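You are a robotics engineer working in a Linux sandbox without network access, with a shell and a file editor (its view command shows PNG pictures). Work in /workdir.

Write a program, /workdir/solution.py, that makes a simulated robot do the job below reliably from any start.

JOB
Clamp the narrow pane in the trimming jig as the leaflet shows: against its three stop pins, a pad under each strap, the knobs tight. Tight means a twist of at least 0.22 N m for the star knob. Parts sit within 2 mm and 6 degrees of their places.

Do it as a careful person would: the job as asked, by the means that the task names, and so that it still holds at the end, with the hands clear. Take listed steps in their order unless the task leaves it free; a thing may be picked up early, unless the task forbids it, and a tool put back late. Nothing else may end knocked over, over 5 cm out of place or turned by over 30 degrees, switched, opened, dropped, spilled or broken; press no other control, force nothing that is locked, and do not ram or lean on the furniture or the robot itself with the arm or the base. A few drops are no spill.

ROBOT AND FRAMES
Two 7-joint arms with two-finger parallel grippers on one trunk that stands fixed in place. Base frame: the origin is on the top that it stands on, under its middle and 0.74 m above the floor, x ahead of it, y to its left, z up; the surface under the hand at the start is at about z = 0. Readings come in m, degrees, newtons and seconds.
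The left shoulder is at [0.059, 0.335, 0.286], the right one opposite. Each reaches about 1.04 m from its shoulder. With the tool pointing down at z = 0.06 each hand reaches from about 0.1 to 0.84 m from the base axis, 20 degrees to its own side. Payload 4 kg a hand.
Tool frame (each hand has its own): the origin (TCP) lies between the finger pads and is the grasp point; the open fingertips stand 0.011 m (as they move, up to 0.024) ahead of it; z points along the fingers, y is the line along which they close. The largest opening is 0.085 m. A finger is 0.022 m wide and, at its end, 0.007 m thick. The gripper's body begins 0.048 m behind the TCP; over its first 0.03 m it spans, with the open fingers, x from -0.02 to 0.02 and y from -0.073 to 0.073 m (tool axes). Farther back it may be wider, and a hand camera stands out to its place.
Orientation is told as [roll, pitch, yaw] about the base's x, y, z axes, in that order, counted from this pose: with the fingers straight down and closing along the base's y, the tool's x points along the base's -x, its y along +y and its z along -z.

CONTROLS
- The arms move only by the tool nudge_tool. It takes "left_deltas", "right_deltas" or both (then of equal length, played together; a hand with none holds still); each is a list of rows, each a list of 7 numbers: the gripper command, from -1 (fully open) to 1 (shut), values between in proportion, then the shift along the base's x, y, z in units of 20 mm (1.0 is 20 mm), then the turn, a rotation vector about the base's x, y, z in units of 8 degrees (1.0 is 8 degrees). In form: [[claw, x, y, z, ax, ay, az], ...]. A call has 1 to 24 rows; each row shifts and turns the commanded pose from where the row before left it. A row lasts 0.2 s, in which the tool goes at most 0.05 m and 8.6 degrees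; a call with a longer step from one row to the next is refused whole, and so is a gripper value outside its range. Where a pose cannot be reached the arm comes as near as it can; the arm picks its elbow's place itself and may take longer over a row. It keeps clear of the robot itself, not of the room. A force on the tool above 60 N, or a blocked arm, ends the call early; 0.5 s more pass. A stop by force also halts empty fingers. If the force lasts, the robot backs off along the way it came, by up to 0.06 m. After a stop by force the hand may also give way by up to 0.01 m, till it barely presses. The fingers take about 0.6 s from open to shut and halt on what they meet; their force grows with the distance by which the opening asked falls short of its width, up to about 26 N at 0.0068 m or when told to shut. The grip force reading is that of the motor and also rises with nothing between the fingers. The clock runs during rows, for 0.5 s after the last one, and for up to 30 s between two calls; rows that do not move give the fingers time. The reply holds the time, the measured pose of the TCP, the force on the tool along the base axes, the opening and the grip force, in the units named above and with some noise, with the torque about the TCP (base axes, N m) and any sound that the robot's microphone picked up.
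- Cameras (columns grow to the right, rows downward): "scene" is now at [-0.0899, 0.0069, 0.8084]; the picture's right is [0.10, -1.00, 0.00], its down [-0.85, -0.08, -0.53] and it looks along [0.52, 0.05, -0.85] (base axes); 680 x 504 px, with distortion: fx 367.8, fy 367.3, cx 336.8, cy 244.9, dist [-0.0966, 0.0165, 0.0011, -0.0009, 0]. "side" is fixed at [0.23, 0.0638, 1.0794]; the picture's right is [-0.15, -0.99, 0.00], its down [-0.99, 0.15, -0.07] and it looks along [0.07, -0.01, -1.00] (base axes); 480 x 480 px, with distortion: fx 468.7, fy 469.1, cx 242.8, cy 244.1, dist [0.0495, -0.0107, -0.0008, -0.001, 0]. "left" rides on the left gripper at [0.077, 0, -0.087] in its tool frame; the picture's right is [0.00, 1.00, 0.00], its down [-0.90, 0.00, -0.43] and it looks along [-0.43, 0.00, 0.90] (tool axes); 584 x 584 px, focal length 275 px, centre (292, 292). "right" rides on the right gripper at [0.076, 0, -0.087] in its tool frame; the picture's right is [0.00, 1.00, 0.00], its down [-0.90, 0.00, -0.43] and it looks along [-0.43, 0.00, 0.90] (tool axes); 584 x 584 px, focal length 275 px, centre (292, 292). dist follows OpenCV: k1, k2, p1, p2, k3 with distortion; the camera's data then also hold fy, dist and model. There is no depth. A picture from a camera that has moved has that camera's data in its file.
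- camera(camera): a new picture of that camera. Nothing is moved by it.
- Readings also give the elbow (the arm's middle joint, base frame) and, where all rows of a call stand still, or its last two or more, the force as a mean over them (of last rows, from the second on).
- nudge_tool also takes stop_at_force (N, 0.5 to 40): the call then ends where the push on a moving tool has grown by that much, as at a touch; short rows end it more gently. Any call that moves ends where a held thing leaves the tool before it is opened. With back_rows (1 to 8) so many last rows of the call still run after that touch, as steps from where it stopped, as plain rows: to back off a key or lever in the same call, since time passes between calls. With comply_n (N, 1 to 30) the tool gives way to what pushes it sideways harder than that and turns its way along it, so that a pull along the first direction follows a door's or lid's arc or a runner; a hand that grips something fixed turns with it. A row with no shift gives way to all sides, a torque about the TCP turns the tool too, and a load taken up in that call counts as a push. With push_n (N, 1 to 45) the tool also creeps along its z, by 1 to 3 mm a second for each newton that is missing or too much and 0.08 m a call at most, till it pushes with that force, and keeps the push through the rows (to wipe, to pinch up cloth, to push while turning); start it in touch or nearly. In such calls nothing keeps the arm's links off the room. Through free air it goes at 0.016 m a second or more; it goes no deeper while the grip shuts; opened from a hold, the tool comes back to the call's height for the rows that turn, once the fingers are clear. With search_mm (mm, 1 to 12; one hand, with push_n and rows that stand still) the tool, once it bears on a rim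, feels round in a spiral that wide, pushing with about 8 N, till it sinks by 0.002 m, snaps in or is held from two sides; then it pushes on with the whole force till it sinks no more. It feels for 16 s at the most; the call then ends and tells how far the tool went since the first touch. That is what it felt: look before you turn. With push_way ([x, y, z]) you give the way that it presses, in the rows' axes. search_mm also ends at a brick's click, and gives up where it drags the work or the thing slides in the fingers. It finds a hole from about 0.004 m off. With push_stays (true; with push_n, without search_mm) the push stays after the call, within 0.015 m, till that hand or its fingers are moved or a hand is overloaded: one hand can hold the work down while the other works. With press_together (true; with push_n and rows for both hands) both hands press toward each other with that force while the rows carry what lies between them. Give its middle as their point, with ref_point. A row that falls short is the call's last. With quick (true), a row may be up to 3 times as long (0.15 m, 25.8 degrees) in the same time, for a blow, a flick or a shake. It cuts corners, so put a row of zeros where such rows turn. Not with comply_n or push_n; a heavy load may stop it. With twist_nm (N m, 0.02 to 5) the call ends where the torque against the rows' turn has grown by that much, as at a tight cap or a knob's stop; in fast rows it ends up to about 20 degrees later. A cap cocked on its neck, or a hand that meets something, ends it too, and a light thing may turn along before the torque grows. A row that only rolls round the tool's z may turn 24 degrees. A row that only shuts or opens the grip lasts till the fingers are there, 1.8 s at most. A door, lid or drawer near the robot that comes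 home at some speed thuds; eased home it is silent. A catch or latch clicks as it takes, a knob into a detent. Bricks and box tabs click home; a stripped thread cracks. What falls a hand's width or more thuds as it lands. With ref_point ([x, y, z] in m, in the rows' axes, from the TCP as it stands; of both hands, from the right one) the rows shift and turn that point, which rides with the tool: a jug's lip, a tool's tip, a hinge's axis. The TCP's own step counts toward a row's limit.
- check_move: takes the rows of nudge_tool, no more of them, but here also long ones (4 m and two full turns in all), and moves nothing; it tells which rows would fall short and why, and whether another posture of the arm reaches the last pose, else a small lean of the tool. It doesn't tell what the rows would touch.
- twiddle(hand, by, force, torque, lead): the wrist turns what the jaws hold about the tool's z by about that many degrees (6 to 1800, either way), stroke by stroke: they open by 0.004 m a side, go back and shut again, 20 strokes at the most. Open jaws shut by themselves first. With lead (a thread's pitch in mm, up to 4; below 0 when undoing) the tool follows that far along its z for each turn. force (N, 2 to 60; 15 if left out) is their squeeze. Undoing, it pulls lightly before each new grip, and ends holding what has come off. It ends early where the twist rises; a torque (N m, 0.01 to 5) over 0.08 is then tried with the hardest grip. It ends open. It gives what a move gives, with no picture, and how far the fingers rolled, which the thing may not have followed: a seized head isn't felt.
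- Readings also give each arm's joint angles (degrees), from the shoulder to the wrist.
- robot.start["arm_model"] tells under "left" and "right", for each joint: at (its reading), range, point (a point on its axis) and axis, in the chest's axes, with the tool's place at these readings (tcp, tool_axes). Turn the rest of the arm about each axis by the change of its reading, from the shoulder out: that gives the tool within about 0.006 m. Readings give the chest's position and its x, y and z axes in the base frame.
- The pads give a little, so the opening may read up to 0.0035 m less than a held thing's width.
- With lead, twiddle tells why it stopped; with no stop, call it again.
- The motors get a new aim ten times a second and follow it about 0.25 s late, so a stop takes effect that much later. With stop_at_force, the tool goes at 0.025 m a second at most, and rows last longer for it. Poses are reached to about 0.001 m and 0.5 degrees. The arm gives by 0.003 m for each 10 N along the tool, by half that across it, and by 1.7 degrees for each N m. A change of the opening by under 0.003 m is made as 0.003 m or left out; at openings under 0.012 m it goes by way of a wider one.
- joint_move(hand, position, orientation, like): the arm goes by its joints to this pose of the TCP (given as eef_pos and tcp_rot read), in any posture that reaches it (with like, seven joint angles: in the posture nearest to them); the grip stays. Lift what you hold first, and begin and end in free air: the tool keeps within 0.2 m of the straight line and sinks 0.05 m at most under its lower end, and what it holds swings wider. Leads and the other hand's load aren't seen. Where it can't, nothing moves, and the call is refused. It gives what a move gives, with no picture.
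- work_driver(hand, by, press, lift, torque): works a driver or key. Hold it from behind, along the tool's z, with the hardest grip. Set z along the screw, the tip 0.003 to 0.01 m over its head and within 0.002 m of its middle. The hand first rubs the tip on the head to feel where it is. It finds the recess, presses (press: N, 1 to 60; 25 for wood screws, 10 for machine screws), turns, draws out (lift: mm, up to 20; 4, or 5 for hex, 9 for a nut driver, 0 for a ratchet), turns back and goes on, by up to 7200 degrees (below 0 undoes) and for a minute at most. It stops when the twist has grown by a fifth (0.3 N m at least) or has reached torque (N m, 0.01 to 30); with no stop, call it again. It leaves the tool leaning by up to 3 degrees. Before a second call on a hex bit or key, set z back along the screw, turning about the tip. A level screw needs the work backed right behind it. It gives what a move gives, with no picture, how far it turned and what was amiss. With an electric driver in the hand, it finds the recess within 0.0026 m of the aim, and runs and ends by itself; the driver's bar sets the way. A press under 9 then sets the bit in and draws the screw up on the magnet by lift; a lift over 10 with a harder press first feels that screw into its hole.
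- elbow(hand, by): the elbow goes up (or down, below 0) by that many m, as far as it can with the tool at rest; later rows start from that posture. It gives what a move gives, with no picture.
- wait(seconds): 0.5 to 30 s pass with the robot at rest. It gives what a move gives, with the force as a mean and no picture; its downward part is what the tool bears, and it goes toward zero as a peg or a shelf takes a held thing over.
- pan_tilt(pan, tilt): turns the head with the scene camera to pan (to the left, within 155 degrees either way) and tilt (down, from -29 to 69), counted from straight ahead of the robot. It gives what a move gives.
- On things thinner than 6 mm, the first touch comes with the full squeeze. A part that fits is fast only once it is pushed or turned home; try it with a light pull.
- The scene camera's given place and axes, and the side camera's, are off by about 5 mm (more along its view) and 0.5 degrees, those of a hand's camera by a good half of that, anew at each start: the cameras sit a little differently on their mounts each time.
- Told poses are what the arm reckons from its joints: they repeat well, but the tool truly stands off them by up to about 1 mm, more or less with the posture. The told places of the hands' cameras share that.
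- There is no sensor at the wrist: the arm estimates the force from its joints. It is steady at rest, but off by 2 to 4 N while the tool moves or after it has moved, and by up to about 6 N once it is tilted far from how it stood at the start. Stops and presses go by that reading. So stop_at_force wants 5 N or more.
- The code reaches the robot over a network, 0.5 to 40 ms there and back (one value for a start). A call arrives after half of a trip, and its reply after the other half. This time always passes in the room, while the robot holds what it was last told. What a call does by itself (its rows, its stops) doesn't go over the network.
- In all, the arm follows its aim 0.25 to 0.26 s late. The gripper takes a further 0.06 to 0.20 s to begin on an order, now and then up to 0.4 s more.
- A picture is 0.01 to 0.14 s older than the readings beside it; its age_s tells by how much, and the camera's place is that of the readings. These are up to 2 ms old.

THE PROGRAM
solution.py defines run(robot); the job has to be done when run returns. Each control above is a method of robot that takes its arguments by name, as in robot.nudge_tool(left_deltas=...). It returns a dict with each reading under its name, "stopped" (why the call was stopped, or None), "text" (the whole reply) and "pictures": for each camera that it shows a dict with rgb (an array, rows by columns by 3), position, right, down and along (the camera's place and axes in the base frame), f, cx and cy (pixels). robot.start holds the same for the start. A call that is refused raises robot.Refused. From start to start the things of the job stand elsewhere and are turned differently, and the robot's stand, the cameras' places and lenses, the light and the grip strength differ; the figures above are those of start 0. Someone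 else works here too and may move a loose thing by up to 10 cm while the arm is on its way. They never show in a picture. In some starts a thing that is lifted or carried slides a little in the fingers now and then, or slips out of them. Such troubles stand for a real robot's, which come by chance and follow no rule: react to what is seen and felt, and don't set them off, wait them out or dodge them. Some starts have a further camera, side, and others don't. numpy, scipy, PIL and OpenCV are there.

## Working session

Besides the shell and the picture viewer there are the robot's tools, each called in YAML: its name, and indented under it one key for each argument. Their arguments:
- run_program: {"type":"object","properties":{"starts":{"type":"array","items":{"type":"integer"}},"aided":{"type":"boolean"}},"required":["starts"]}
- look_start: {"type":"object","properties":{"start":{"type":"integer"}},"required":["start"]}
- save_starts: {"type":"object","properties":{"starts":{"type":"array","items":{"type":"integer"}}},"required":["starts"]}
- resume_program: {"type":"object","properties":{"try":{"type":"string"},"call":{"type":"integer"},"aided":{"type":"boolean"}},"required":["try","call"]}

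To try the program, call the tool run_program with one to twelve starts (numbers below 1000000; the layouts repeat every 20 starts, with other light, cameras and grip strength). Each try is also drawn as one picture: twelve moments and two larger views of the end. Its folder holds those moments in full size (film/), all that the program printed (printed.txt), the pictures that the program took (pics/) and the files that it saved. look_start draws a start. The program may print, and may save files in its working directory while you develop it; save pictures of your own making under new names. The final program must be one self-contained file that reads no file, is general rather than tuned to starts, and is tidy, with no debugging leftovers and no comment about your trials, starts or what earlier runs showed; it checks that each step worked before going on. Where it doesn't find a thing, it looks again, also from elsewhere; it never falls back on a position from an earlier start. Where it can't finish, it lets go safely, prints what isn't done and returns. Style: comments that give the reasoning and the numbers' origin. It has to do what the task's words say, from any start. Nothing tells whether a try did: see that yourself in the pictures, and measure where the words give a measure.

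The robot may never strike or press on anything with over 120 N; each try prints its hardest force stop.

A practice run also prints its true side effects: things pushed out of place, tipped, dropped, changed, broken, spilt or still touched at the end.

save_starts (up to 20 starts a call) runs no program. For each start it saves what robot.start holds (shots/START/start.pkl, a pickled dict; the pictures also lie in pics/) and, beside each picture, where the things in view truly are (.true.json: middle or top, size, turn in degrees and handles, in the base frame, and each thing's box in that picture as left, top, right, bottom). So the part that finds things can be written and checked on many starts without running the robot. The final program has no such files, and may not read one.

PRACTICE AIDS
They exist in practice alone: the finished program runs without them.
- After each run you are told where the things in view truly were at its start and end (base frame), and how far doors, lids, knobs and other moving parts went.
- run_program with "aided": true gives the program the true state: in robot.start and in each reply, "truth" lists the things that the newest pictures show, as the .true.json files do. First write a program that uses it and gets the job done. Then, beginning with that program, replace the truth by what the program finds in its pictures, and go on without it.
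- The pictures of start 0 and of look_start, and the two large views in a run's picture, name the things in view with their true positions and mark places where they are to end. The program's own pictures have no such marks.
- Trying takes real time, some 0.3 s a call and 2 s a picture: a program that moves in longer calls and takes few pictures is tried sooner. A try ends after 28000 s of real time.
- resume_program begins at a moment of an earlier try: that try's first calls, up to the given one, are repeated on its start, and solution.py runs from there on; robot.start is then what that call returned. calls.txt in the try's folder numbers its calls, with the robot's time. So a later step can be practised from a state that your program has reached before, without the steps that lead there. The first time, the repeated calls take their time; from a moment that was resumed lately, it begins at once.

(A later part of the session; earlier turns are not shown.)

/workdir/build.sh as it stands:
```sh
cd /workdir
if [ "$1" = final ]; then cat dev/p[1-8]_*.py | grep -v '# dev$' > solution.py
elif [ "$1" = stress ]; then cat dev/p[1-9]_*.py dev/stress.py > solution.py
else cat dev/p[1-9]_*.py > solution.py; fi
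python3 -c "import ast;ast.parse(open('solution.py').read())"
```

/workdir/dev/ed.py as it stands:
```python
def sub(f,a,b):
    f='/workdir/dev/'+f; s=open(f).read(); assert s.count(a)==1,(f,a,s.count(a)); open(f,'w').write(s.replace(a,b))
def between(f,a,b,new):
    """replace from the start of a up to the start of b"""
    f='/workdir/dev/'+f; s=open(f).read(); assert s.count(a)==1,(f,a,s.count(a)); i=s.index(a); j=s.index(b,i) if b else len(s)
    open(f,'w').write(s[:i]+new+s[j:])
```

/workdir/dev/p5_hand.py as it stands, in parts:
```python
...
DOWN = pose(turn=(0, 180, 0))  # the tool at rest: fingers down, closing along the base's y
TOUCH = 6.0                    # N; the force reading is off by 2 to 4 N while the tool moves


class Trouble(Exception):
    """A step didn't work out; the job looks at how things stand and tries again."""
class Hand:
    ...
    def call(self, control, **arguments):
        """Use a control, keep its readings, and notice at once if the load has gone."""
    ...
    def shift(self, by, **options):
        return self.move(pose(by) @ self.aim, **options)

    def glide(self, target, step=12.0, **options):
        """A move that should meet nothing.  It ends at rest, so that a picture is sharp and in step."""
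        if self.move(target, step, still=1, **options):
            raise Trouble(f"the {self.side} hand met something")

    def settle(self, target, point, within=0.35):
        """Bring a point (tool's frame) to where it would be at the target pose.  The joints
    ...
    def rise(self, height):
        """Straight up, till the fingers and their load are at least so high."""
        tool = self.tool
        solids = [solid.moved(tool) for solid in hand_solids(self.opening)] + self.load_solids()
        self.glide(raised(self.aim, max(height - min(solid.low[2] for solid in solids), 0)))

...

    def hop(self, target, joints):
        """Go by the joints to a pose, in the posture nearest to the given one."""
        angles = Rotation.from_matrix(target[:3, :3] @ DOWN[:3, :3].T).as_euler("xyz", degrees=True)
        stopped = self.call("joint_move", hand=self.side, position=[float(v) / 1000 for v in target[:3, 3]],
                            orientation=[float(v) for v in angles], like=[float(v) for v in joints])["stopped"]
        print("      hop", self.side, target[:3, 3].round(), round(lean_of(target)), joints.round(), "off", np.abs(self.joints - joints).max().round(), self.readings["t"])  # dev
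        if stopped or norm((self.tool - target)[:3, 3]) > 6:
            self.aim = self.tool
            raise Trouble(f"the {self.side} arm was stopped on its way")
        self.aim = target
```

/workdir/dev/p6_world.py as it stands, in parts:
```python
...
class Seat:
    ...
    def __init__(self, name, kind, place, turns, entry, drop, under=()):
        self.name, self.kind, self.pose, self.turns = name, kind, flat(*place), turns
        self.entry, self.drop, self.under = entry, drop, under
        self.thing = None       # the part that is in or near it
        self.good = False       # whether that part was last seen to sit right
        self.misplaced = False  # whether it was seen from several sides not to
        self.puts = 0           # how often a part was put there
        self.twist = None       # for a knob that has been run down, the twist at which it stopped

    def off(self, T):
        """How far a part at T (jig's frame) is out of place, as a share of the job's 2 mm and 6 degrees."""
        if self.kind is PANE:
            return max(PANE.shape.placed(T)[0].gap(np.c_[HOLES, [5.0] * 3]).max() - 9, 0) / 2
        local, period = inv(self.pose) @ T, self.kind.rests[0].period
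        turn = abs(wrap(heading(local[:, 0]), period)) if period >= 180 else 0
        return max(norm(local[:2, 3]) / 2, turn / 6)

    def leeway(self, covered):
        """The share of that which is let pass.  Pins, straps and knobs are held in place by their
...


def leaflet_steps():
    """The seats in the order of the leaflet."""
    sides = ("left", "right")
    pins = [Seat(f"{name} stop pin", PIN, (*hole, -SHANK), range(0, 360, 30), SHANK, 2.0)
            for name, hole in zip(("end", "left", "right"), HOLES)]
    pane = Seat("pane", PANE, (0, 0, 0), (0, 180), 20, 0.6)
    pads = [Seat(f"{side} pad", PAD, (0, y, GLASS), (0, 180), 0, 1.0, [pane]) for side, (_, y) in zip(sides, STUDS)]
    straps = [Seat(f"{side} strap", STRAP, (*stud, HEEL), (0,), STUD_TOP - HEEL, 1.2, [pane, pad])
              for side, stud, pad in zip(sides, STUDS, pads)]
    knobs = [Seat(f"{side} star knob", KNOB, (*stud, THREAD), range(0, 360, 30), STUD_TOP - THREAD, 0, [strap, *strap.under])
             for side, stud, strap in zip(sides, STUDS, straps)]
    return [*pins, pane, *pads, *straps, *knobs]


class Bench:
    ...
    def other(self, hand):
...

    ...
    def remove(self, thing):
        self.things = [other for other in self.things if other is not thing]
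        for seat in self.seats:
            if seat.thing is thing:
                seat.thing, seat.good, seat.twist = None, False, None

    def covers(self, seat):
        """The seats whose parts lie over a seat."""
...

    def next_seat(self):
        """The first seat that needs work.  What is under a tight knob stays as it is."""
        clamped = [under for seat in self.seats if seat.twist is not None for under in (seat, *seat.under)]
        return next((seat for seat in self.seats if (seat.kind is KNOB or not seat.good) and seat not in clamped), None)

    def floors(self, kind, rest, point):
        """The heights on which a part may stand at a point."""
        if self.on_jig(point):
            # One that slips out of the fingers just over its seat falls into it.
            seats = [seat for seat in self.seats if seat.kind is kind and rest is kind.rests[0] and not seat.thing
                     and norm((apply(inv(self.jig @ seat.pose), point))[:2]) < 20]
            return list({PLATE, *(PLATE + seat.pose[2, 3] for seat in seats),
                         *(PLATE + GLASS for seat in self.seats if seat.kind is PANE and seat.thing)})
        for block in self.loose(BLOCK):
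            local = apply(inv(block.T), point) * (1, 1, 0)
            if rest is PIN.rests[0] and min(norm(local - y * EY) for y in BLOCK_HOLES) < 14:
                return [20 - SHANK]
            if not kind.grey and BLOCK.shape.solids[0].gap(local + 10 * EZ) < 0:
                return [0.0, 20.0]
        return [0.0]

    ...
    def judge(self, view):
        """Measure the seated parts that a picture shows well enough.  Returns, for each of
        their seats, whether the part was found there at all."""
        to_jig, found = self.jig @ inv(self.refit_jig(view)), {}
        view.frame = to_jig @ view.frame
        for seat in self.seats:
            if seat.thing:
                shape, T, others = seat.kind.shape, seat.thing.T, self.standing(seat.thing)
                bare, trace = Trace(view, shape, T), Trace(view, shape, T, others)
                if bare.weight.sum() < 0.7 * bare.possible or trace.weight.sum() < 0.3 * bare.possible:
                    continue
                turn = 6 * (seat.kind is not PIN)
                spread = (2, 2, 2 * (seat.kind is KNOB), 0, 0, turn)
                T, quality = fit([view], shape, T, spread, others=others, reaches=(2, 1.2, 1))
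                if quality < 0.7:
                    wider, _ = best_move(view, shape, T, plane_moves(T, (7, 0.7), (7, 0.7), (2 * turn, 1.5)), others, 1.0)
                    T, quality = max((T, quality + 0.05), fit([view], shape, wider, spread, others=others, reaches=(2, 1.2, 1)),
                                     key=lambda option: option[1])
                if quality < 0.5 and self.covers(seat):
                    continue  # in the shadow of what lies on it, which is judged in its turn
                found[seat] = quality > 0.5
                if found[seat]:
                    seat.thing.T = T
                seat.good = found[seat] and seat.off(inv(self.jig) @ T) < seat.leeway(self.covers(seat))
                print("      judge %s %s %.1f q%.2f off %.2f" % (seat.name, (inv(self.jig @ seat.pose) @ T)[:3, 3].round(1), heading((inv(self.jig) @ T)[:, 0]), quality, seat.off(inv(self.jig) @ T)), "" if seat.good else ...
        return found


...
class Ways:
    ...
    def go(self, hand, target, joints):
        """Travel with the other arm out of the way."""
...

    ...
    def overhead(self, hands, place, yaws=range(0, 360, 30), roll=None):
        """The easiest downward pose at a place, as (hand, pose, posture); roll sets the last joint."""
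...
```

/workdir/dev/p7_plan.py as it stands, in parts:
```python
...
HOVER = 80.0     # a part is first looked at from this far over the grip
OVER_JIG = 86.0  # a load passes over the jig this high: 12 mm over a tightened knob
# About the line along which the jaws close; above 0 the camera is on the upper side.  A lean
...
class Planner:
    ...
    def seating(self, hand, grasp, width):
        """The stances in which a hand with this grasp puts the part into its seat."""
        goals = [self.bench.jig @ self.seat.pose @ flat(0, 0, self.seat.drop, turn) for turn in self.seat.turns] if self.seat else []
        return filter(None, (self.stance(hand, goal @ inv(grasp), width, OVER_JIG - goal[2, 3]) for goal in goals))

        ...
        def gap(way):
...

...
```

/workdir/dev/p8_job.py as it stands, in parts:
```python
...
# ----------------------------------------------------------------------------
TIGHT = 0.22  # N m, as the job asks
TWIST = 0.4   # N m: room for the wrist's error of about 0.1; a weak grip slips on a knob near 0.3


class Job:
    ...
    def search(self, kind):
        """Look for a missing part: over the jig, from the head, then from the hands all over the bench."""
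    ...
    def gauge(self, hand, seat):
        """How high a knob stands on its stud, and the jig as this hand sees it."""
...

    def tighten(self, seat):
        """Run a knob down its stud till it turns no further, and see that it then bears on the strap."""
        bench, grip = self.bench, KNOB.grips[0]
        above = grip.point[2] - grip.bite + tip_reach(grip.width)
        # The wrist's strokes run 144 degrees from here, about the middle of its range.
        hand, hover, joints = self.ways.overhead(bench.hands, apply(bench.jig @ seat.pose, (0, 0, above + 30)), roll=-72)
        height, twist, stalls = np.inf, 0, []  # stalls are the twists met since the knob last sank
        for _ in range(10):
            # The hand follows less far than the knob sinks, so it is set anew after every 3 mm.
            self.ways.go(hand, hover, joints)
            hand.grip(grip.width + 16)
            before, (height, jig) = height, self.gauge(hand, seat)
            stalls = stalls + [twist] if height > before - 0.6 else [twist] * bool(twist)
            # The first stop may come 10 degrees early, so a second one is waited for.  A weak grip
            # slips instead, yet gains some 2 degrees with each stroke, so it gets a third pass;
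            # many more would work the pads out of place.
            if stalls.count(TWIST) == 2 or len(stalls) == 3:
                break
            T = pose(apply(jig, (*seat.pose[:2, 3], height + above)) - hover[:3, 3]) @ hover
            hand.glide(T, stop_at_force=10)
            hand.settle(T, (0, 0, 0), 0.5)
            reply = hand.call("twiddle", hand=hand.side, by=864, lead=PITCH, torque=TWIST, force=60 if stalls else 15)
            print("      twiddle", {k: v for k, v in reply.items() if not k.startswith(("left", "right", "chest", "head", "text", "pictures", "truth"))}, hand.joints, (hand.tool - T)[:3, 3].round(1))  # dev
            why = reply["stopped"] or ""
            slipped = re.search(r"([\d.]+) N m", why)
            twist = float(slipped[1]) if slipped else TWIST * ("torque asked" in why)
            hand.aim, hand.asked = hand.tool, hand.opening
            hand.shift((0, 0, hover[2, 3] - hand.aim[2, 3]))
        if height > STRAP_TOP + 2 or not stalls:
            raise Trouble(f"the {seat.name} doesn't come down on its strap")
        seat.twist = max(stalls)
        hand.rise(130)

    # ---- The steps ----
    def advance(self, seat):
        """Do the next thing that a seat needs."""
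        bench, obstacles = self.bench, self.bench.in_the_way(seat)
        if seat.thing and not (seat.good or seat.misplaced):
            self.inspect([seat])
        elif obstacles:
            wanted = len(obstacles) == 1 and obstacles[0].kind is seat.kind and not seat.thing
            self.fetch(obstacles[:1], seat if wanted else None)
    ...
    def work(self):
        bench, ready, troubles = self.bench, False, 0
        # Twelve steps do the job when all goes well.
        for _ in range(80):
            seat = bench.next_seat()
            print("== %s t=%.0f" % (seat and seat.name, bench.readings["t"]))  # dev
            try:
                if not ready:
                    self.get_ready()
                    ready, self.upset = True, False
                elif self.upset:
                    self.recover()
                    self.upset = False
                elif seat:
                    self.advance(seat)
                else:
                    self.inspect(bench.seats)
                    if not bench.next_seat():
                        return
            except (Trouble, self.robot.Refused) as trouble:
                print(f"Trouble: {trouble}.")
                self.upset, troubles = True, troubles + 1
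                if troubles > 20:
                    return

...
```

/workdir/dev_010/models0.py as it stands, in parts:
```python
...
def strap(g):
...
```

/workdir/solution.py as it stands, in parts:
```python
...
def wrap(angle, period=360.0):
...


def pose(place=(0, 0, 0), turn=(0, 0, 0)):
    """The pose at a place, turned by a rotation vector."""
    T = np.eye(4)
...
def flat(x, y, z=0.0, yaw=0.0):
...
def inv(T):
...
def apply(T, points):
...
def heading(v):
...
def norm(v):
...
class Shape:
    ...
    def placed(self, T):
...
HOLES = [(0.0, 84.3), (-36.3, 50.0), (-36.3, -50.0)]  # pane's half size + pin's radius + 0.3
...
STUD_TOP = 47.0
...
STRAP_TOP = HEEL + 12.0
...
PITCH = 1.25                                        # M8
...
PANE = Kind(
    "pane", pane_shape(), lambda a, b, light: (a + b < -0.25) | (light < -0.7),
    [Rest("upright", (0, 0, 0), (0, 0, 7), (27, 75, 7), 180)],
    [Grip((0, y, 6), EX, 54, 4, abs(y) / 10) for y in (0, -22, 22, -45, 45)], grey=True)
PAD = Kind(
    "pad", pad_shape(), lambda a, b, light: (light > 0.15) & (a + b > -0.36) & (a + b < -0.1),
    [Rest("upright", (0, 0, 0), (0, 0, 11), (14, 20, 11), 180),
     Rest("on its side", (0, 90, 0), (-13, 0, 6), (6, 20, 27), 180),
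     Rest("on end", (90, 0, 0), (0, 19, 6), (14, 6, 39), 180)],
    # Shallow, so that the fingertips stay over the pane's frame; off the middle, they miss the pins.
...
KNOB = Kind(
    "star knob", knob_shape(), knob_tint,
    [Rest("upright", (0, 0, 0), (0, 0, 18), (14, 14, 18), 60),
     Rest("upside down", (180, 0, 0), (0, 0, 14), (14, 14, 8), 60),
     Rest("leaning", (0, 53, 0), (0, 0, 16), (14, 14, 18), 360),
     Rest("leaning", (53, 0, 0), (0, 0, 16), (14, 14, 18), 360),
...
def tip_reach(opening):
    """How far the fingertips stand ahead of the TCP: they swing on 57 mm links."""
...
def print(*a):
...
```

```bash
cd /workdir/dev; python3 - <<'EOF'
from ed import sub, between
between('p8_job.py', '    def tighten(self, seat):', '    # ---- The steps ----', '''    def tighten(self, seat):
        """Run a knob down its stud till it turns no further, and see that it then bears on the strap.
        Clamped pads creep, so no knob is drawn tight before both are within a pass of that."""
        bench, grip = self.bench, KNOB.grips[0]
        above = grip.point[2] - grip.bite + tip_reach(grip.width)
        near = STRAP_TOP + PASS / 360 * PITCH + 0.3
        others_near = all(other.height and other.height < near for other in bench.seats if other.kind is KNOB and other is not seat)
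        # The wrist's strokes run 144 degrees from here, about the middle of its range.
        hand, hover, joints = self.ways.overhead(bench.hands, apply(bench.jig @ seat.pose, (0, 0, above + 30)), roll=-72)
        before, twist, stalls = np.inf, 0, []  # stalls are the twists met since the knob last sank
        for _ in range(10):
            self.ways.go(hand, hover, joints)
            hand.grip(grip.width + 16)
            seat.height, jig = self.gauge(hand, seat)
            stalls = stalls + [twist] if seat.height > before - 0.6 else [twist] * bool(twist)
            # The first stop may come 10 degrees early, so a second one is waited for.  A weak grip
            # slips instead, yet gains some 2 degrees with each stroke, so it gets a third pass.
            if stalls.count(TWIST) == 2 or len(stalls) == 3:
                break
            if seat.height < near <= before < np.inf and not others_near:
                return hand.rise(130)
            T = pose(apply(jig, (*seat.pose[:2, 3], seat.height + above)) - hover[:3, 3]) @ hover
            hand.glide(T, stop_at_force=10)
            hand.settle(T, (0, 0, 0), 0.5)
            before, twist = seat.height, hand.twiddle(*((PASS / 2, 60) if stalls else (PASS, 15)))
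            hand.shift((0, 0, hover[2, 3] - hand.aim[2, 3]))
        if seat.height > STRAP_TOP + 2 or not stalls:
            raise Trouble(f"the {seat.name} doesn't come down on its strap")
        seat.twist = max(stalls)
        hand.rise(130)

''')
sub('p8_job.py', '''TIGHT = 0.22  # N m, as the job asks
TWIST = 0.4   # N m: room for the wrist's error of about 0.1; a weak grip slips on a knob near 0.3
''', '''PASS = 864  # degrees: six strokes on a knob, after which the hand is set anew, as it follows the thread only roughly
''')
sub('p5_hand.py', '''TOUCH = 6.0                    # N; the force reading is off by 2 to 4 N while the tool moves
''', '''TOUCH = 6.0                    # N; the force reading is off by 2 to 4 N while the tool moves
TIGHT = 0.22                   # N m, as the job asks
TWIST = 0.4                    # N m: that, with room for the wrist's error of about 0.1
''')
sub('p5_hand.py', '''    def hop(self, target, joints):''', '''    def twiddle(self, by, squeeze):
        """Screw down the knob between the fingers.  Returns the twist that ended it, if one did."""
        reply = self.call("twiddle", hand=self.side, by=by, force=squeeze, lead=PITCH, torque=TWIST)
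        print("      twiddle", {k: v for k, v in reply.items() if not k.startswith(("left", "right", "chest", "head", "text", "pictures", "truth"))}, self.joints)  # dev
        self.aim, self.asked, why = self.tool, self.opening, reply["stopped"] or ""
        slipped = re.search(r"([\\d.]+) N m", why)
        return float(slipped[1]) if slipped else TWIST * ("torque asked" in why)

    def hop(self, target, joints):''')
sub('p6_world.py', '''        self.twist = None       # for a knob that has been run down, the twist at which it stopped
''', '''        self.height = None      # for a knob that is being screwed down, how high it stands,
        self.twist = None       # and the twist at which it would turn no further
        # A pad creeps 0.5 to 1 mm towards the stud under its strap, so it is put down short of its place.
        self.aim = self.pose @ flat(-0.5 * (kind is PAD), 0)
''')
between('p6_world.py', '    def off(self, T):', 'def leaflet_steps', '''    def off(self, T, place):
        """How far a part at T is from a place (jig's frame), as a share of the job's 2 mm and 6 degrees."""
        if self.kind is PANE:
            return max(PANE.shape.placed(T)[0].gap(np.c_[HOLES, [5.0] * 3]).max() - 9, 0) / 2
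        local, period = inv(place) @ T, self.kind.rests[0].period
        turn = abs(wrap(heading(local[:, 0]), period)) if period >= 180 else 0
        return max(norm(local[:2, 3]) / 2, turn / 6)

    def holds(self, T, covered):
        """Whether a part at T sits right.  Pins, straps and knobs are held in place by their holes.
        The pane and the pads may yet creep, and are measured within 0.4 mm, so they get only
        half of the leeway for as long as it is easy to put them in again."""
        if self.kind in (PANE, PAD) and not (self.good or covered) and self.puts < 3:
            return self.off(T, self.aim) < 0.5
        return self.off(T, self.pose) < 0.95


''')
sub('p6_world.py', 'seat.good = found[seat] and seat.off(inv(self.jig) @ T) < seat.leeway(self.covers(seat))', 'seat.good = found[seat] and seat.holds(inv(self.jig) @ T, self.covers(seat))')
sub('p6_world.py', 'quality, seat.off(inv(self.jig) @ T)), ""', 'quality, seat.off(inv(self.jig) @ T, seat.pose)), ""')
sub('p6_world.py', 'seat.thing, seat.good, seat.twist = None, False, None', 'seat.thing, seat.good, seat.height, seat.twist = None, False, None, None')
between('p6_world.py', '    def next_seat(self):', '    def floors(', '''    def next_seat(self):
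        """The first seat whose part isn't right; once all are, the highest knob that isn't tight.
        What is under a knob that has been screwed on stays as it is."""
        fixed = [under for seat in self.seats if seat.height for under in seat.under]
        open_seats = [seat for seat in self.seats if (seat.kind is KNOB or not seat.good) and seat.twist is None and seat not in fixed]
        return min(open_seats, key=lambda seat: (seat.good, -(seat.height or STUD_TOP)), default=None)

''')
sub('p7_plan.py', 'goals = [self.bench.jig @ self.seat.pose @ flat(0, 0, self.seat.drop, turn)', 'goals = [self.bench.jig @ self.seat.aim @ flat(0, 0, self.seat.drop, turn)')
sub('p7_plan.py', '# a load passes over the jig this high: 12 mm over a tightened knob', '# a load comes over its seat this high: 19 mm over the studs')
sub('p8_job.py', '# Twelve steps do the job when all goes well.', '# Fifteen steps do the job when all goes well.')
EOF
cd ..; sh build.sh; grep -n "seat.pose" solution.py
```

```text
1268:                     and norm((apply(inv(self.jig @ seat.pose), point))[:2]) < 20]
1269:            return list({PLATE, *(PLATE + seat.pose[2, 3] for seat in seats),
1383:                print("      judge %s %s %.1f q%.2f off %.2f" % (seat.name, (inv(self.jig @ seat.pose) @ T)[:3, 3].round(1), heading((inv(self.jig) @ T)[:, 0]), quality, seat.off(inv(self.jig) @ T, seat.pose)), "" if seat.good else "NOT GOOD")  # dev
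1857:        middle = np.mean([seat.pose[:2, 3] for seat in seats], 0)
2067:        T = jig @ seat.pose
2071:        print("      gauge", (inv(jig @ seat.pose) @ T)[:2, 3].round(2), round(T[2, 3] - jig[2, 3], 2), round(quality, 2))  # dev
2086:        hand, hover, joints = self.ways.overhead(bench.hands, apply(bench.jig @ seat.pose, (0, 0, above + 30)), roll=-72)
2099:            T = pose(apply(jig, (*seat.pose[:2, 3], seat.height + above)) - hover[:3, 3]) @ hover
```

```bash
cd /workdir/dev; python3 - <<'EOF'
from ed import sub
sub('p8_job.py', '''            if seat.height < near <= before < np.inf and not others_near:
                return hand.rise(130)
''', '''            if seat.height < near <= before < np.inf and not (stalls or others_near):
                hand.rise(130)
                return
''')
EOF
cd ..; sh build.sh; cat > dev/summ.py <<'EOF'
import re,glob,sys
for f in sorted(glob.glob('runs/%s_start*/dev.txt'%sys.argv[1])):
    s=open(f).read(); tr=open(f.replace('dev.txt','trail.txt')).read()
    g=max(map(float,re.findall(r'grip_force: ([\d.]+)',tr)))
    tw=[(('ASK' if 'asked' in a else re.search(r'[\d.]+(?= N m)',a)[0] if 'N m' in a else '-')+':'+b.split('.')[0]) for a,b in re.findall(r"twiddle \{'stopped': (.*?), 't'.*?rolled': ([\d.]+)",s)]
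    tw=[t for t in tw if t!='-:864']
    pre,post=s[:s.index('twiddle')] if 'twiddle' in s else s, s[s.rindex('twiddle'):] if 'twiddle' in s else ''
    out=[]
    for n in ('left pad','right pad','pane'):
        a=re.findall(r'judge %s \[(.*?)\] \S+ \S+ off ([\d.]+)'%n,pre); b=re.findall(r'judge %s \[(.*?)\] \S+ \S+ off ([\d.]+)'%n,post)
        f2=lambda m:'(%s)'%','.join(m[0].split()[:2])
        out.append('%s->%s %s'%(f2(a[-1]) if a else '',f2(b[-1]) if b else '',b[-1][1] if b else ''))
    print(f.split('/')[1],'grip',g,' '.join(tw),'|',' | '.join(out),'| reputs',len(re.findall('NOT GOOD',s)), '|', re.findall(r'== None t=(\d+)',s))
EOF
python3 dev/summ.py 017
```

```text
017_start27 grip 20.6 0.35:430 -:830 -:830 0.32:464 -:800 -:800 | (-0.,0.6)->(0.2,0.5) 0.26 | (-0.2,-0.3)->(0.7,-0.5) 0.42 | (-0.7,0.7)->(-0.4,0.5) 0.00 | reputs 0 | ['1388']
017_start29 grip 25.7 ASK:432 -:831 ASK:1 ASK:452 -:800 ASK:1 | (-0.,0.1)->(1.2,-0.3) 0.62 | (-0.3,-0.4)->(0.6,-0.7) 0.45 | (-0.4,0.7)->(-0.2,0.4) 0.08 | reputs 0 | ['1323']
017_start30 grip 22.9 0.32:636 -:810 -:810 0.35:487 -:549 -:840 | (-1.2,1.)->(0.7,0.5) 0.43 | (-0.1,0.3)->(0.8,-0.) 0.42 | (-0.2,0.6)->(-0.4,0.6) 0.00 | reputs 1 | ['1415']
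017_start31 grip 25.5 ASK:456 -:775 -:810 ASK:498 -:840 ASK:745 | (0.1,-0.1)->(1.7,-0.6) 0.92 | (0.,-1.)->(1.,-1.4) 0.87 | (-0.5,1.)->(-0.1,0.6) 0.22 | reputs 2 | ['1549']
017_start32 grip 29.5 ASK:462 ASK:17 ASK:442 ASK:301 | (-0.2,0.7)->(0.4,0.9) 0.50 | (-0.1,-0.4)->(0.4,-0.5) 0.33 | (-0.3,0.7)->(-0.5,0.7) 0.00 | reputs 2 | ['1062']
017_start33 grip 24.4 0.38:450 -:850 -:739 ASK:496 -:850 -:850 | (-0.5,0.7)->(-0.5,0.1) 0.26 | (0.1,-0.3)->(0.8,-0.8) 0.56 | (-0.3,0.6)->(-0.2,0.4) 0.10 | reputs 0 | ['1371']
017_start34 grip 36.5 ASK:462 ASK:1 ASK:442 ASK:1 | (-0.,-0.5)->(0.1,-0.5) 0.27 | (0.3,-0.4)->(0.9,-0.2) 0.46 | (-0.,0.5)->(-0.5,0.3) 0.00 | reputs 0 | ['1043']
017_start35 grip 28.6 ASK:442 ASK:12 ASK:443 -:790 ASK:19 | (-0.4,0.7)->(0.5,0.9) 0.50 | (-1.2,-0.9)->(-0.2,-1.) 0.51 | (0.1,0.8)->(0.1,0.8) 0.31 | reputs 1 | ['1196']
017_start38 grip 39.6 ASK:462 ASK:11 ASK:462 ASK:1 | (-0.5,-0.5)->(0.,-0.1) 0.05 | (-0.5,-0.)->(0.1,0.1) 0.08 | (0.1,0.6)->(-0.5,0.5) 0.00 | reputs 0 | ['1117']
017_start39 grip 28.5 ASK:452 ASK:1 ASK:451 ASK:1 | (0.2,0.1)->(0.3,-0.) 0.16 | (-0.1,0.2)->(0.2,0.3) 0.17 | (-0.6,0.6)->(-0.6,0.5) 0.00 | reputs 0 | ['1002']
017_start44 grip 44.7 ASK:463 ASK:1 ASK:453 ASK:8 | (-0.6,0.6)->(0.1,0.8) 0.39 | (0.,-0.6)->(0.4,-0.4) 0.31 | (0.2,0.5)->(-0.1,0.1) 0.14 | reputs 0 | ['1064']
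017_start56 grip 45.3 ASK:431 ASK:1 ASK:452 ASK:0 | (-0.4,-0.7)->(0.1,-0.3) 0.16 | (-0.5,0.2)->(-0.,0.3) 0.17 | (-0.3,0.6)->(-0.5,0.2) 0.06 | reputs 0 | ['1212']
```

run_program:
  starts: [27,30,31,29,40,41,42,43,45,46,47,48]

```text
start 27: the program ran to its end; ended at 1309 s after 463 calls; force stops 0; side effects: none; picture: runs/018_start27/film.png
truly, at the start (base frame, m): stop pin middle [0.344, 0.385, 0.017], turned 165.0 degrees; stop pin middle [0.361, 0.298, 0.017], turned -101.0 degrees; stop pin middle [0.489, 0.114, 0.023], turned -92.0 degrees; narrow framed pane middle [0.174, 0.254, 0.005], turned -69.0 degrees; plywood pad middle [0.144, -0.029, 0.006], turned 171.0 degrees; short clamp strap middle [0.397, -0.205, 0.006], turned -45.0 degrees; plywood pad middle [0.288, -0.234, 0.006], turned -7.0 degrees; short clamp strap middle [0.418, -0.323, 0.006], turned 61.0 degrees; star knob middle [0.186, -0.392, 0.011], turned -139.0 degrees; star knob middle [0.459, -0.44, 0.011], turned 1.0 degrees; pin block middle [0.491, 0.164, 0.01], turned -92.0 degrees; leaflet middle [0.636, 0.017, 0.133], turned -92.0 degrees
truly, at the end (base frame, m): stop pin middle [0.355, 0.084, 0.023], turned 136.0 degrees; stop pin middle [0.318, 0.05, 0.023], turned -131.0 degrees; stop pin middle [0.318, -0.05, 0.023], turned -123.0 degrees; narrow framed pane middle [0.355, 0.0, 0.025], turned -90.0 degrees; plywood pad middle [0.355, -0.045, 0.034], turned -90.0 degrees; short clamp strap middle [0.392, 0.044, 0.046], turned -89.0 degrees; plywood pad middle [0.355, 0.044, 0.034], turned -90.0 degrees; short clamp strap middle [0.393, -0.045, 0.046], turned -90.0 degrees; star knob middle [0.399, -0.045, 0.063], turned 144.0 degrees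; star knob middle [0.399, 0.045, 0.063], turned 25.0 degrees
Trouble: the pad isn't where it seemed to be.
The pane is clamped.
real 2136 cpu 157

start 30: the program ran to its end; ended at 1243 s after 449 calls; force stops 0; side effects: none; picture: runs/018_start30/film.png
truly, at the start (base frame, m): stop pin middle [0.353, 0.4, 0.017], turned -28.0 degrees; stop pin middle [0.474, 0.254, 0.017], turned 76.0 degrees; stop pin middle [0.518, 0.05, 0.017], turned -16.0 degrees; narrow framed pane middle [0.227, 0.278, 0.005], turned -83.0 degrees; plywood pad middle [0.167, -0.045, 0.006], turned -42.0 degrees; short clamp strap middle [0.341, -0.193, 0.006], turned -102.0 degrees; plywood pad middle [0.11, -0.224, 0.006], turned -109.0 degrees; short clamp strap middle [0.456, -0.208, 0.006], turned -104.0 degrees; star knob middle [0.316, -0.381, 0.011], turned 149.0 degrees; star knob middle [0.446, -0.329, 0.011], turned -179.0 degrees; pin block middle [0.405, 0.27, 0.01], turned -90.0 degrees; leaflet middle [0.674, -0.02, 0.133], turned -100.0 degrees; tape measure middle [0.725, -0.48, 0.033], turned -115.0 degrees
truly, at the end (base frame, m): stop pin middle [0.318, -0.05, 0.023], turned -91.0 degrees; stop pin middle [0.355, 0.084, 0.023], turned 47.0 degrees; stop pin middle [0.318, 0.05, 0.023], turned -48.0 degrees; narrow framed pane middle [0.355, 0.0, 0.025], turned -90.0 degrees; plywood pad middle [0.356, -0.045, 0.034], turned 90.0 degrees; short clamp strap middle [0.392, -0.045, 0.046], turned -90.0 degrees; plywood pad middle [0.355, 0.044, 0.034], turned -90.0 degrees; short clamp strap middle [0.393, 0.044, 0.046], turned -90.0 degrees; star knob middle [0.399, 0.045, 0.063], turned 116.0 degrees; star knob middle [0.399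, -0.045, 0.063], turned 177.0 degrees
Trouble: the pane isn't where it seemed to be.
The pane is clamped.
real 2070 cpu 149

start 31: the program ran to its end; ended at 1212 s after 441 calls; force stops 0; side effects: none; picture: runs/018_start31/film.png
truly, at the start (base frame, m): stop pin middle [0.513, 0.352, 0.017], turned 50.0 degrees; stop pin middle [0.497, 0.205, 0.017], turned -141.0 degrees; stop pin middle [0.446, 0.161, 0.017], turned -119.0 degrees; narrow framed pane middle [0.22, 0.289, 0.005], turned 87.0 degrees; plywood pad middle [0.296, -0.186, 0.006], turned -154.0 degrees; short clamp strap middle [0.496, -0.213, 0.006], turned 123.0 degrees; plywood pad middle [0.371, -0.22, 0.006], turned 20.0 degrees; short clamp strap middle [0.458, -0.301, 0.006], turned 116.0 degrees; star knob middle [0.256, -0.393, 0.011], turned 93.0 degrees; star knob middle [0.451, -0.414, 0.011], turned 166.0 degrees; pin block middle [0.405, 0.27, 0.01], turned -90.0 degrees; leaflet middle [0.639, 0.089, 0.133], turned -92.0 degrees
truly, at the end (base frame, m): stop pin middle [0.355, 0.085, 0.023], turned -8.0 degrees; stop pin middle [0.319, 0.05, 0.023], turned -170.0 degrees; stop pin middle [0.319, -0.05, 0.023], turned -148.0 degrees; narrow framed pane middle [0.355, 0.001, 0.025], turned 90.0 degrees; plywood pad middle [0.355, -0.046, 0.034], turned -90.0 degrees; short clamp strap middle [0.392, -0.045, 0.046], turned -90.0 degrees; plywood pad middle [0.356, 0.045, 0.034], turned 90.0 degrees; short clamp strap middle [0.392, 0.044, 0.046], turned -90.0 degrees; star knob middle [0.399, 0.045, 0.063], turned 22.0 degrees; star knob middle [0.399, -0.045, 0.063], turned 176.0 degrees
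The pane is clamped.
real 2052 cpu 139

start 29: the program ran to its end; ended at 1227 s after 441 calls; force stops 0; side effects: none; picture: runs/018_start29/film.png
truly, at the start (base frame, m): stop pin middle [0.506, 0.388, 0.017], turned 116.0 degrees; stop pin middle [0.509, 0.286, 0.017], turned -132.0 degrees; stop pin middle [0.263, 0.167, 0.017], turned -70.0 degrees; narrow framed pane middle [0.214, 0.299, 0.005], turned -57.0 degrees; plywood pad middle [0.308, -0.193, 0.006], turned -4.0 degrees; short clamp strap middle [0.417, -0.179, 0.006], turned 74.0 degrees; plywood pad middle [0.361, -0.331, 0.006], turned -121.0 degrees; short clamp strap middle [0.443, -0.299, 0.006], turned 21.0 degrees; star knob middle [0.196, -0.303, 0.011], turned 128.0 degrees; star knob middle [0.37, -0.257, 0.011], turned -122.0 degrees; leaflet middle [0.625, -0.042, 0.133], turned -78.0 degrees; pin block middle [0.405, 0.27, 0.01], turned -90.0 degrees; tape measure middle [0.725, -0.48, 0.033], turned -115.0 degrees
truly, at the end (base frame, m): stop pin middle [0.319, -0.05, 0.023], turned 57.0 degrees; stop pin middle [0.319, 0.05, 0.023], turned 170.0 degrees; stop pin middle [0.355, 0.084, 0.023], turned -67.0 degrees; narrow framed pane middle [0.355, 0.0, 0.025], turned -90.0 degrees; plywood pad middle [0.355, -0.046, 0.034], turned 90.0 degrees; short clamp strap middle [0.393, 0.044, 0.046], turned -90.0 degrees; plywood pad middle [0.354, 0.046, 0.034], turned 90.0 degrees; short clamp strap middle [0.393, -0.045, 0.046], turned -90.0 degrees; star knob middle [0.399, -0.045, 0.063], turned 118.0 degrees; star knob middle [0.399, 0.045, 0.063], turned -124.0 degrees
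Trouble: the pad isn't where it seemed to be.
The pane is clamped.
real 2048 cpu 241

start 40: the program ran to its end; ended at 1122 s after 424 calls; force stops 0; side effects: none; picture: runs/018_start40/film.png
truly, at the start (base frame, m): stop pin middle [0.623, 0.27, 0.017], turned -155.0 degrees; stop pin middle [0.467, 0.415, 0.017], turned 75.0 degrees; stop pin middle [0.341, 0.265, 0.017], turned 166.0 degrees; narrow framed pane middle [0.208, 0.266, 0.005], turned -80.0 degrees; plywood pad middle [0.214, 0.067, 0.006], turned 170.0 degrees; short clamp strap middle [0.424, -0.09, 0.006], turned -36.0 degrees; plywood pad middle [0.265, -0.182, 0.006], turned 146.0 degrees; short clamp strap middle [0.305, -0.061, 0.006], turned -93.0 degrees; star knob middle [0.25, -0.293, 0.011], turned 73.0 degrees; star knob middle [0.345, -0.218, 0.011], turned -38.0 degrees; leaflet middle [0.602, -0.023, 0.133], turned -91.0 degrees; pin block middle [0.405, 0.37, 0.01], turned -90.0 degrees
truly, at the end (base frame, m): stop pin middle [0.319, 0.15, 0.023], turned 176.0 degrees; stop pin middle [0.319, 0.05, 0.023], turned -21.0 degrees; stop pin middle [0.355, 0.184, 0.023], turned 163.0 degrees; narrow framed pane middle [0.355, 0.101, 0.025], turned -90.0 degrees; plywood pad middle [0.355, 0.145, 0.034], turned -90.0 degrees; short clamp strap middle [0.392, 0.055, 0.046], turned -90.0 degrees; plywood pad middle [0.354, 0.055, 0.034], turned -90.0 degrees; short clamp strap middle [0.393, 0.144, 0.046], turned -90.0 degrees; star knob middle [0.399, 0.145, 0.063], turned 52.0 degrees; star knob middle [0.399, 0.055, 0.063], turned -59.0 degrees
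The pane is clamped.
real 1852 cpu 146

start 41: the program ran to its end; ended at 1234 s after 440 calls; force stops 0; side effects: none; picture: runs/018_start41/film.png
truly, at the start (base frame, m): stop pin middle [0.285, 0.277, 0.017], turned -149.0 degrees; stop pin middle [0.423, 0.266, 0.017], turned -134.0 degrees; stop pin middle [0.466, 0.204, 0.017], turned -169.0 degrees; narrow framed pane middle [0.099, 0.165, 0.005], turned 33.0 degrees; plywood pad middle [0.141, 0.051, 0.006], turned 128.0 degrees; short clamp strap middle [0.388, -0.186, 0.006], turned -61.0 degrees; plywood pad middle [0.132, -0.185, 0.006], turned 59.0 degrees; short clamp strap middle [0.269, -0.158, 0.006], turned 54.0 degrees; star knob middle [0.17, -0.313, 0.011], turned -134.0 degrees; star knob middle [0.306, -0.369, 0.011], turned -79.0 degrees; leaflet middle [0.568, -0.04, 0.133], turned -95.0 degrees; pin block middle [0.355, 0.32, 0.01], turned -90.0 degrees
truly, at the end (base frame, m): stop pin middle [0.305, 0.134, 0.023], turned -151.0 degrees; stop pin middle [0.269, 0.1, 0.023], turned -102.0 degrees; stop pin middle [0.268, 0.0, 0.023], turned -140.0 degrees; narrow framed pane middle [0.305, 0.05, 0.025], turned 90.0 degrees; plywood pad middle [0.306, 0.004, 0.034], turned 90.0 degrees; short clamp strap middle [0.343, 0.095, 0.046], turned -90.0 degrees; plywood pad middle [0.305, 0.095, 0.034], turned -90.0 degrees; short clamp strap middle [0.342, 0.005, 0.046], turned -90.0 degrees; star knob middle [0.349, 0.005, 0.063], turned 167.0 degrees; star knob middle [0.349, 0.095, 0.063], turned 149.0 degrees
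The pane is clamped.
real 2009 cpu 142

start 42: the program ran to its end; ended at 1060 s after 444 calls; force stops 0; side effects: none; picture: runs/018_start42/film.png
truly, at the start (base frame, m): stop pin middle [0.328, 0.415, 0.017], turned -137.0 degrees; stop pin middle [0.512, 0.236, 0.017], turned 70.0 degrees; stop pin middle [0.425, 0.184, 0.017], turned -83.0 degrees; narrow framed pane middle [0.186, 0.257, 0.005], turned 64.0 degrees; plywood pad middle [0.179, -0.129, 0.006], turned -104.0 degrees; short clamp strap middle [0.37, -0.218, 0.006], turned 96.0 degrees; plywood pad middle [0.21, -0.229, 0.006], turned -9.0 degrees; short clamp strap middle [0.26, -0.299, 0.006], turned -65.0 degrees; star knob middle [0.3, -0.457, 0.011], turned 108.0 degrees; star knob middle [0.443, -0.353, 0.011], turned -54.0 degrees; leaflet middle [0.609, -0.068, 0.133], turned -97.0 degrees; pin block middle [0.405, 0.27, 0.01], turned -90.0 degrees; tape measure middle [0.725, -0.48, 0.033], turned -115.0 degrees
truly, at the end (base frame, m): stop pin middle [0.355, 0.084, 0.023], turned 163.0 degrees; stop pin middle [0.318, 0.05, 0.023], turned 40.0 degrees; stop pin middle [0.319, -0.05, 0.023], turned -113.0 degrees; narrow framed pane middle [0.355, 0.001, 0.025], turned 90.0 degrees; plywood pad middle [0.355, 0.045, 0.034], turned -90.0 degrees; short clamp strap middle [0.393, -0.045, 0.046], turned -90.0 degrees; plywood pad middle [0.355, -0.046, 0.034], turned 90.0 degrees; short clamp strap middle [0.392, 0.045, 0.046], turned -90.0 degrees; star knob middle [0.399, 0.045, 0.063], turned 150.0 degrees; star knob middle [0.399, -0.045, 0.063], turned -32.0 degrees
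The pane is clamped.
real 1714 cpu 119

start 43: the program ran to its end; ended at 1283 s after 499 calls; force stops 0; side effects: none; picture: runs/018_start43/film.png
truly, at the start (base frame, m): stop pin middle [0.333, 0.309, 0.017], turned 121.0 degrees; stop pin middle [0.581, 0.191, 0.017], turned 97.0 degrees; stop pin middle [0.508, 0.125, 0.017], turned -28.0 degrees; narrow framed pane middle [0.267, 0.246, 0.005], turned -88.0 degrees; plywood pad middle [0.203, -0.042, 0.006], turned 37.0 degrees; short clamp strap middle [0.436, -0.19, 0.006], turned 101.0 degrees; plywood pad middle [0.209, -0.186, 0.006], turned -93.0 degrees; short clamp strap middle [0.321, -0.273, 0.006], turned -40.0 degrees; star knob middle [0.179, -0.321, 0.011], turned 1.0 degrees; star knob middle [0.452, -0.336, 0.011], turned -145.0 degrees; leaflet middle [0.678, -0.124, 0.133], turned -81.0 degrees; pin block middle [0.405, 0.27, 0.01], turned -90.0 degrees; tape measure middle [0.725, -0.48, 0.033], turned -115.0 degrees
truly, at the end (base frame, m): stop pin middle [0.355, 0.084, 0.023], turned 118.0 degrees; stop pin middle [0.318, 0.05, 0.023], turned 70.0 degrees; stop pin middle [0.318, -0.05, 0.023], turned -63.0 degrees; narrow framed pane middle [0.355, 0.001, 0.025], turned -90.0 degrees; plywood pad middle [0.355, 0.044, 0.034], turned 90.0 degrees; short clamp strap middle [0.393, -0.044, 0.046], turned -90.0 degrees; plywood pad middle [0.354, -0.045, 0.034], turned -90.0 degrees; short clamp strap middle [0.393, 0.045, 0.046], turned -89.0 degrees; star knob middle [0.399, -0.045, 0.063], turned -1.0 degrees; star knob middle [0.399, 0.045, 0.063], turned -138.0 degrees
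Trouble: the stop pin slipped out of the left hand.
Trouble: the star knob slipped out of the left hand.
The pane is clamped.
real 2082 cpu 145

start 45: the program ran to its end; ended at 1264 s after 430 calls; force stops 0; side effects: none; picture: runs/018_start45/film.png
truly, at the start (base frame, m): stop pin middle [0.492, 0.18, 0.017], turned -166.0 degrees; stop pin middle [0.493, 0.125, 0.017], turned -27.0 degrees; stop pin middle [0.479, -0.041, 0.017], turned -53.0 degrees; narrow framed pane middle [0.26, 0.076, 0.005], turned 70.0 degrees; plywood pad middle [0.218, -0.347, 0.006], turned 155.0 degrees; short clamp strap middle [0.509, -0.349, 0.006], turned 80.0 degrees; plywood pad middle [0.364, -0.476, 0.006], turned -162.0 degrees; short clamp strap middle [0.443, -0.42, 0.006], turned -80.0 degrees; star knob middle [0.199, -0.577, 0.011], turned -34.0 degrees; star knob middle [0.42, -0.552, 0.011], turned 4.0 degrees; leaflet middle [0.659, -0.066, 0.133], turned -79.0 degrees; tape measure middle [0.725, -0.63, 0.033], turned -115.0 degrees; pin block middle [0.405, 0.12, 0.01], turned -90.0 degrees
truly, at the end (base frame, m): stop pin middle [0.355, -0.066, 0.023], turned 163.0 degrees; stop pin middle [0.318, -0.1, 0.023], turned -60.0 degrees; stop pin middle [0.318, -0.2, 0.023], turned -80.0 degrees; narrow framed pane middle [0.354, -0.15, 0.025], turned 90.0 degrees; plywood pad middle [0.355, -0.105, 0.034], turned 90.0 degrees; short clamp strap middle [0.392, -0.196, 0.046], turned -90.0 degrees; plywood pad middle [0.355, -0.195, 0.034], turned -90.0 degrees; short clamp strap middle [0.392, -0.106, 0.046], turned -89.0 degrees; star knob middle [0.399, -0.195, 0.063], turned -11.0 degrees; star knob middle [0.399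, -0.105, 0.063], turned 20.0 degrees
Trouble: the pad isn't where it seemed to be.
The pane is clamped.
real 2130 cpu 155

start 46: the program ran to its end; ended at 1061 s after 422 calls; force stops 0; side effects: none; picture: runs/018_start46/film.png
truly, at the start (base frame, m): stop pin middle [0.574, 0.444, 0.017], turned 127.0 degrees; stop pin middle [0.493, 0.337, 0.017], turned -22.0 degrees; stop pin middle [0.548, 0.271, 0.017], turned 0.0 degrees; narrow framed pane middle [0.273, 0.361, 0.005], turned 117.0 degrees; plywood pad middle [0.195, -0.03, 0.006], turned 28.0 degrees; short clamp strap middle [0.415, -0.067, 0.006], turned -56.0 degrees; plywood pad middle [0.287, -0.072, 0.006], turned -84.0 degrees; short clamp strap middle [0.335, -0.185, 0.006], turned -69.0 degrees; star knob middle [0.112, -0.238, 0.011], turned 45.0 degrees; star knob middle [0.256, -0.268, 0.011], turned 79.0 degrees; leaflet middle [0.628, 0.008, 0.133], turned -100.0 degrees; pin block middle [0.405, 0.37, 0.01], turned -90.0 degrees
truly, at the end (base frame, m): stop pin middle [0.319, 0.05, 0.023], turned 65.0 degrees; stop pin middle [0.319, 0.15, 0.023], turned -50.0 degrees; stop pin middle [0.355, 0.184, 0.023], turned -57.0 degrees; narrow framed pane middle [0.355, 0.099, 0.025], turned 90.0 degrees; plywood pad middle [0.355, 0.055, 0.034], turned 90.0 degrees; short clamp strap middle [0.392, 0.145, 0.046], turned -90.0 degrees; plywood pad middle [0.355, 0.145, 0.034], turned -90.0 degrees; short clamp strap middle [0.393, 0.055, 0.046], turned -89.0 degrees; star knob middle [0.399, 0.055, 0.063], turned 32.0 degrees; star knob middle [0.399, 0.145, 0.063], turned 51.0 degrees
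Trouble: the pad isn't where it seemed to be.
The pane is clamped.
real 1797 cpu 141

start 47: the program ran to its end; ended at 1252 s after 440 calls; force stops 0; side effects: none; picture: runs/018_start47/film.png
truly, at the start (base frame, m): stop pin middle [0.344, 0.385, 0.017], turned 165.0 degrees; stop pin middle [0.361, 0.298, 0.017], turned -101.0 degrees; stop pin middle [0.489, 0.114, 0.023], turned -92.0 degrees; narrow framed pane middle [0.174, 0.254, 0.005], turned -69.0 degrees; plywood pad middle [0.144, -0.029, 0.006], turned 171.0 degrees; short clamp strap middle [0.397, -0.205, 0.006], turned -45.0 degrees; plywood pad middle [0.288, -0.234, 0.006], turned -7.0 degrees; short clamp strap middle [0.418, -0.323, 0.006], turned 61.0 degrees; star knob middle [0.186, -0.392, 0.011], turned -139.0 degrees; star knob middle [0.459, -0.44, 0.011], turned 1.0 degrees; pin block middle [0.491, 0.164, 0.01], turned -92.0 degrees; leaflet middle [0.636, 0.017, 0.133], turned -92.0 degrees
truly, at the end (base frame, m): stop pin middle [0.319, 0.05, 0.023], turned -176.0 degrees; stop pin middle [0.355, 0.084, 0.023], turned -133.0 degrees; stop pin middle [0.319, -0.05, 0.023], turned -124.0 degrees; narrow framed pane middle [0.355, 0.0, 0.025], turned -90.0 degrees; plywood pad middle [0.355, -0.044, 0.034], turned 90.0 degrees; short clamp strap middle [0.393, 0.044, 0.046], turned -89.0 degrees; plywood pad middle [0.355, 0.045, 0.034], turned -90.0 degrees; short clamp strap middle [0.392, -0.045, 0.046], turned -90.0 degrees; star knob middle [0.399, -0.045, 0.063], turned 150.0 degrees; star knob middle [0.399, 0.045, 0.063], turned 21.0 degrees
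Trouble: the stop pin isn't where it seemed to be.
The pane is clamped.
real 2067 cpu 153

start 48: the program ran to its end; ended at 1196 s after 451 calls; force stops 0; side effects: none; picture: runs/018_start48/film.png
truly, at the start (base frame, m): stop pin middle [0.268, 0.037, 0.017], turned -120.0 degrees; stop pin middle [0.259, 0.118, 0.017], turned -124.0 degrees; stop pin middle [0.442, 0.073, 0.017], turned 52.0 degrees; narrow framed pane middle [0.152, 0.072, 0.005], turned -47.0 degrees; plywood pad middle [0.138, -0.29, 0.006], turned -177.0 degrees; short clamp strap middle [0.373, -0.403, 0.006], turned 1.0 degrees; plywood pad middle [0.16, -0.422, 0.006], turned -23.0 degrees; short clamp strap middle [0.47, -0.527, 0.006], turned 179.0 degrees; star knob middle [0.261, -0.633, 0.011], turned 106.0 degrees; star knob middle [0.358, -0.558, 0.011], turned 171.0 degrees; tape measure middle [0.675, -0.68, 0.033], turned -115.0 degrees; leaflet middle [0.6, -0.222, 0.133], turned -93.0 degrees; pin block middle [0.355, 0.07, 0.01], turned -90.0 degrees
truly, at the end (base frame, m): stop pin middle [0.269, -0.25, 0.023], turned -118.0 degrees; stop pin middle [0.269, -0.15, 0.023], turned -123.0 degrees; stop pin middle [0.305, -0.116, 0.023], turned 20.0 degrees; narrow framed pane middle [0.305, -0.2, 0.025], turned -90.0 degrees; plywood pad middle [0.305, -0.155, 0.034], turned -90.0 degrees; short clamp strap middle [0.343, -0.245, 0.046], turned -90.0 degrees; plywood pad middle [0.305, -0.245, 0.034], turned 89.0 degrees; short clamp strap middle [0.343, -0.155, 0.046], turned -90.0 degrees; star knob middle [0.349, -0.245, 0.063], turned 154.0 degrees; star knob middle [0.349, -0.155, 0.063], turned -160.0 degrees
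The pane is clamped.
real 1969 cpu 132
```

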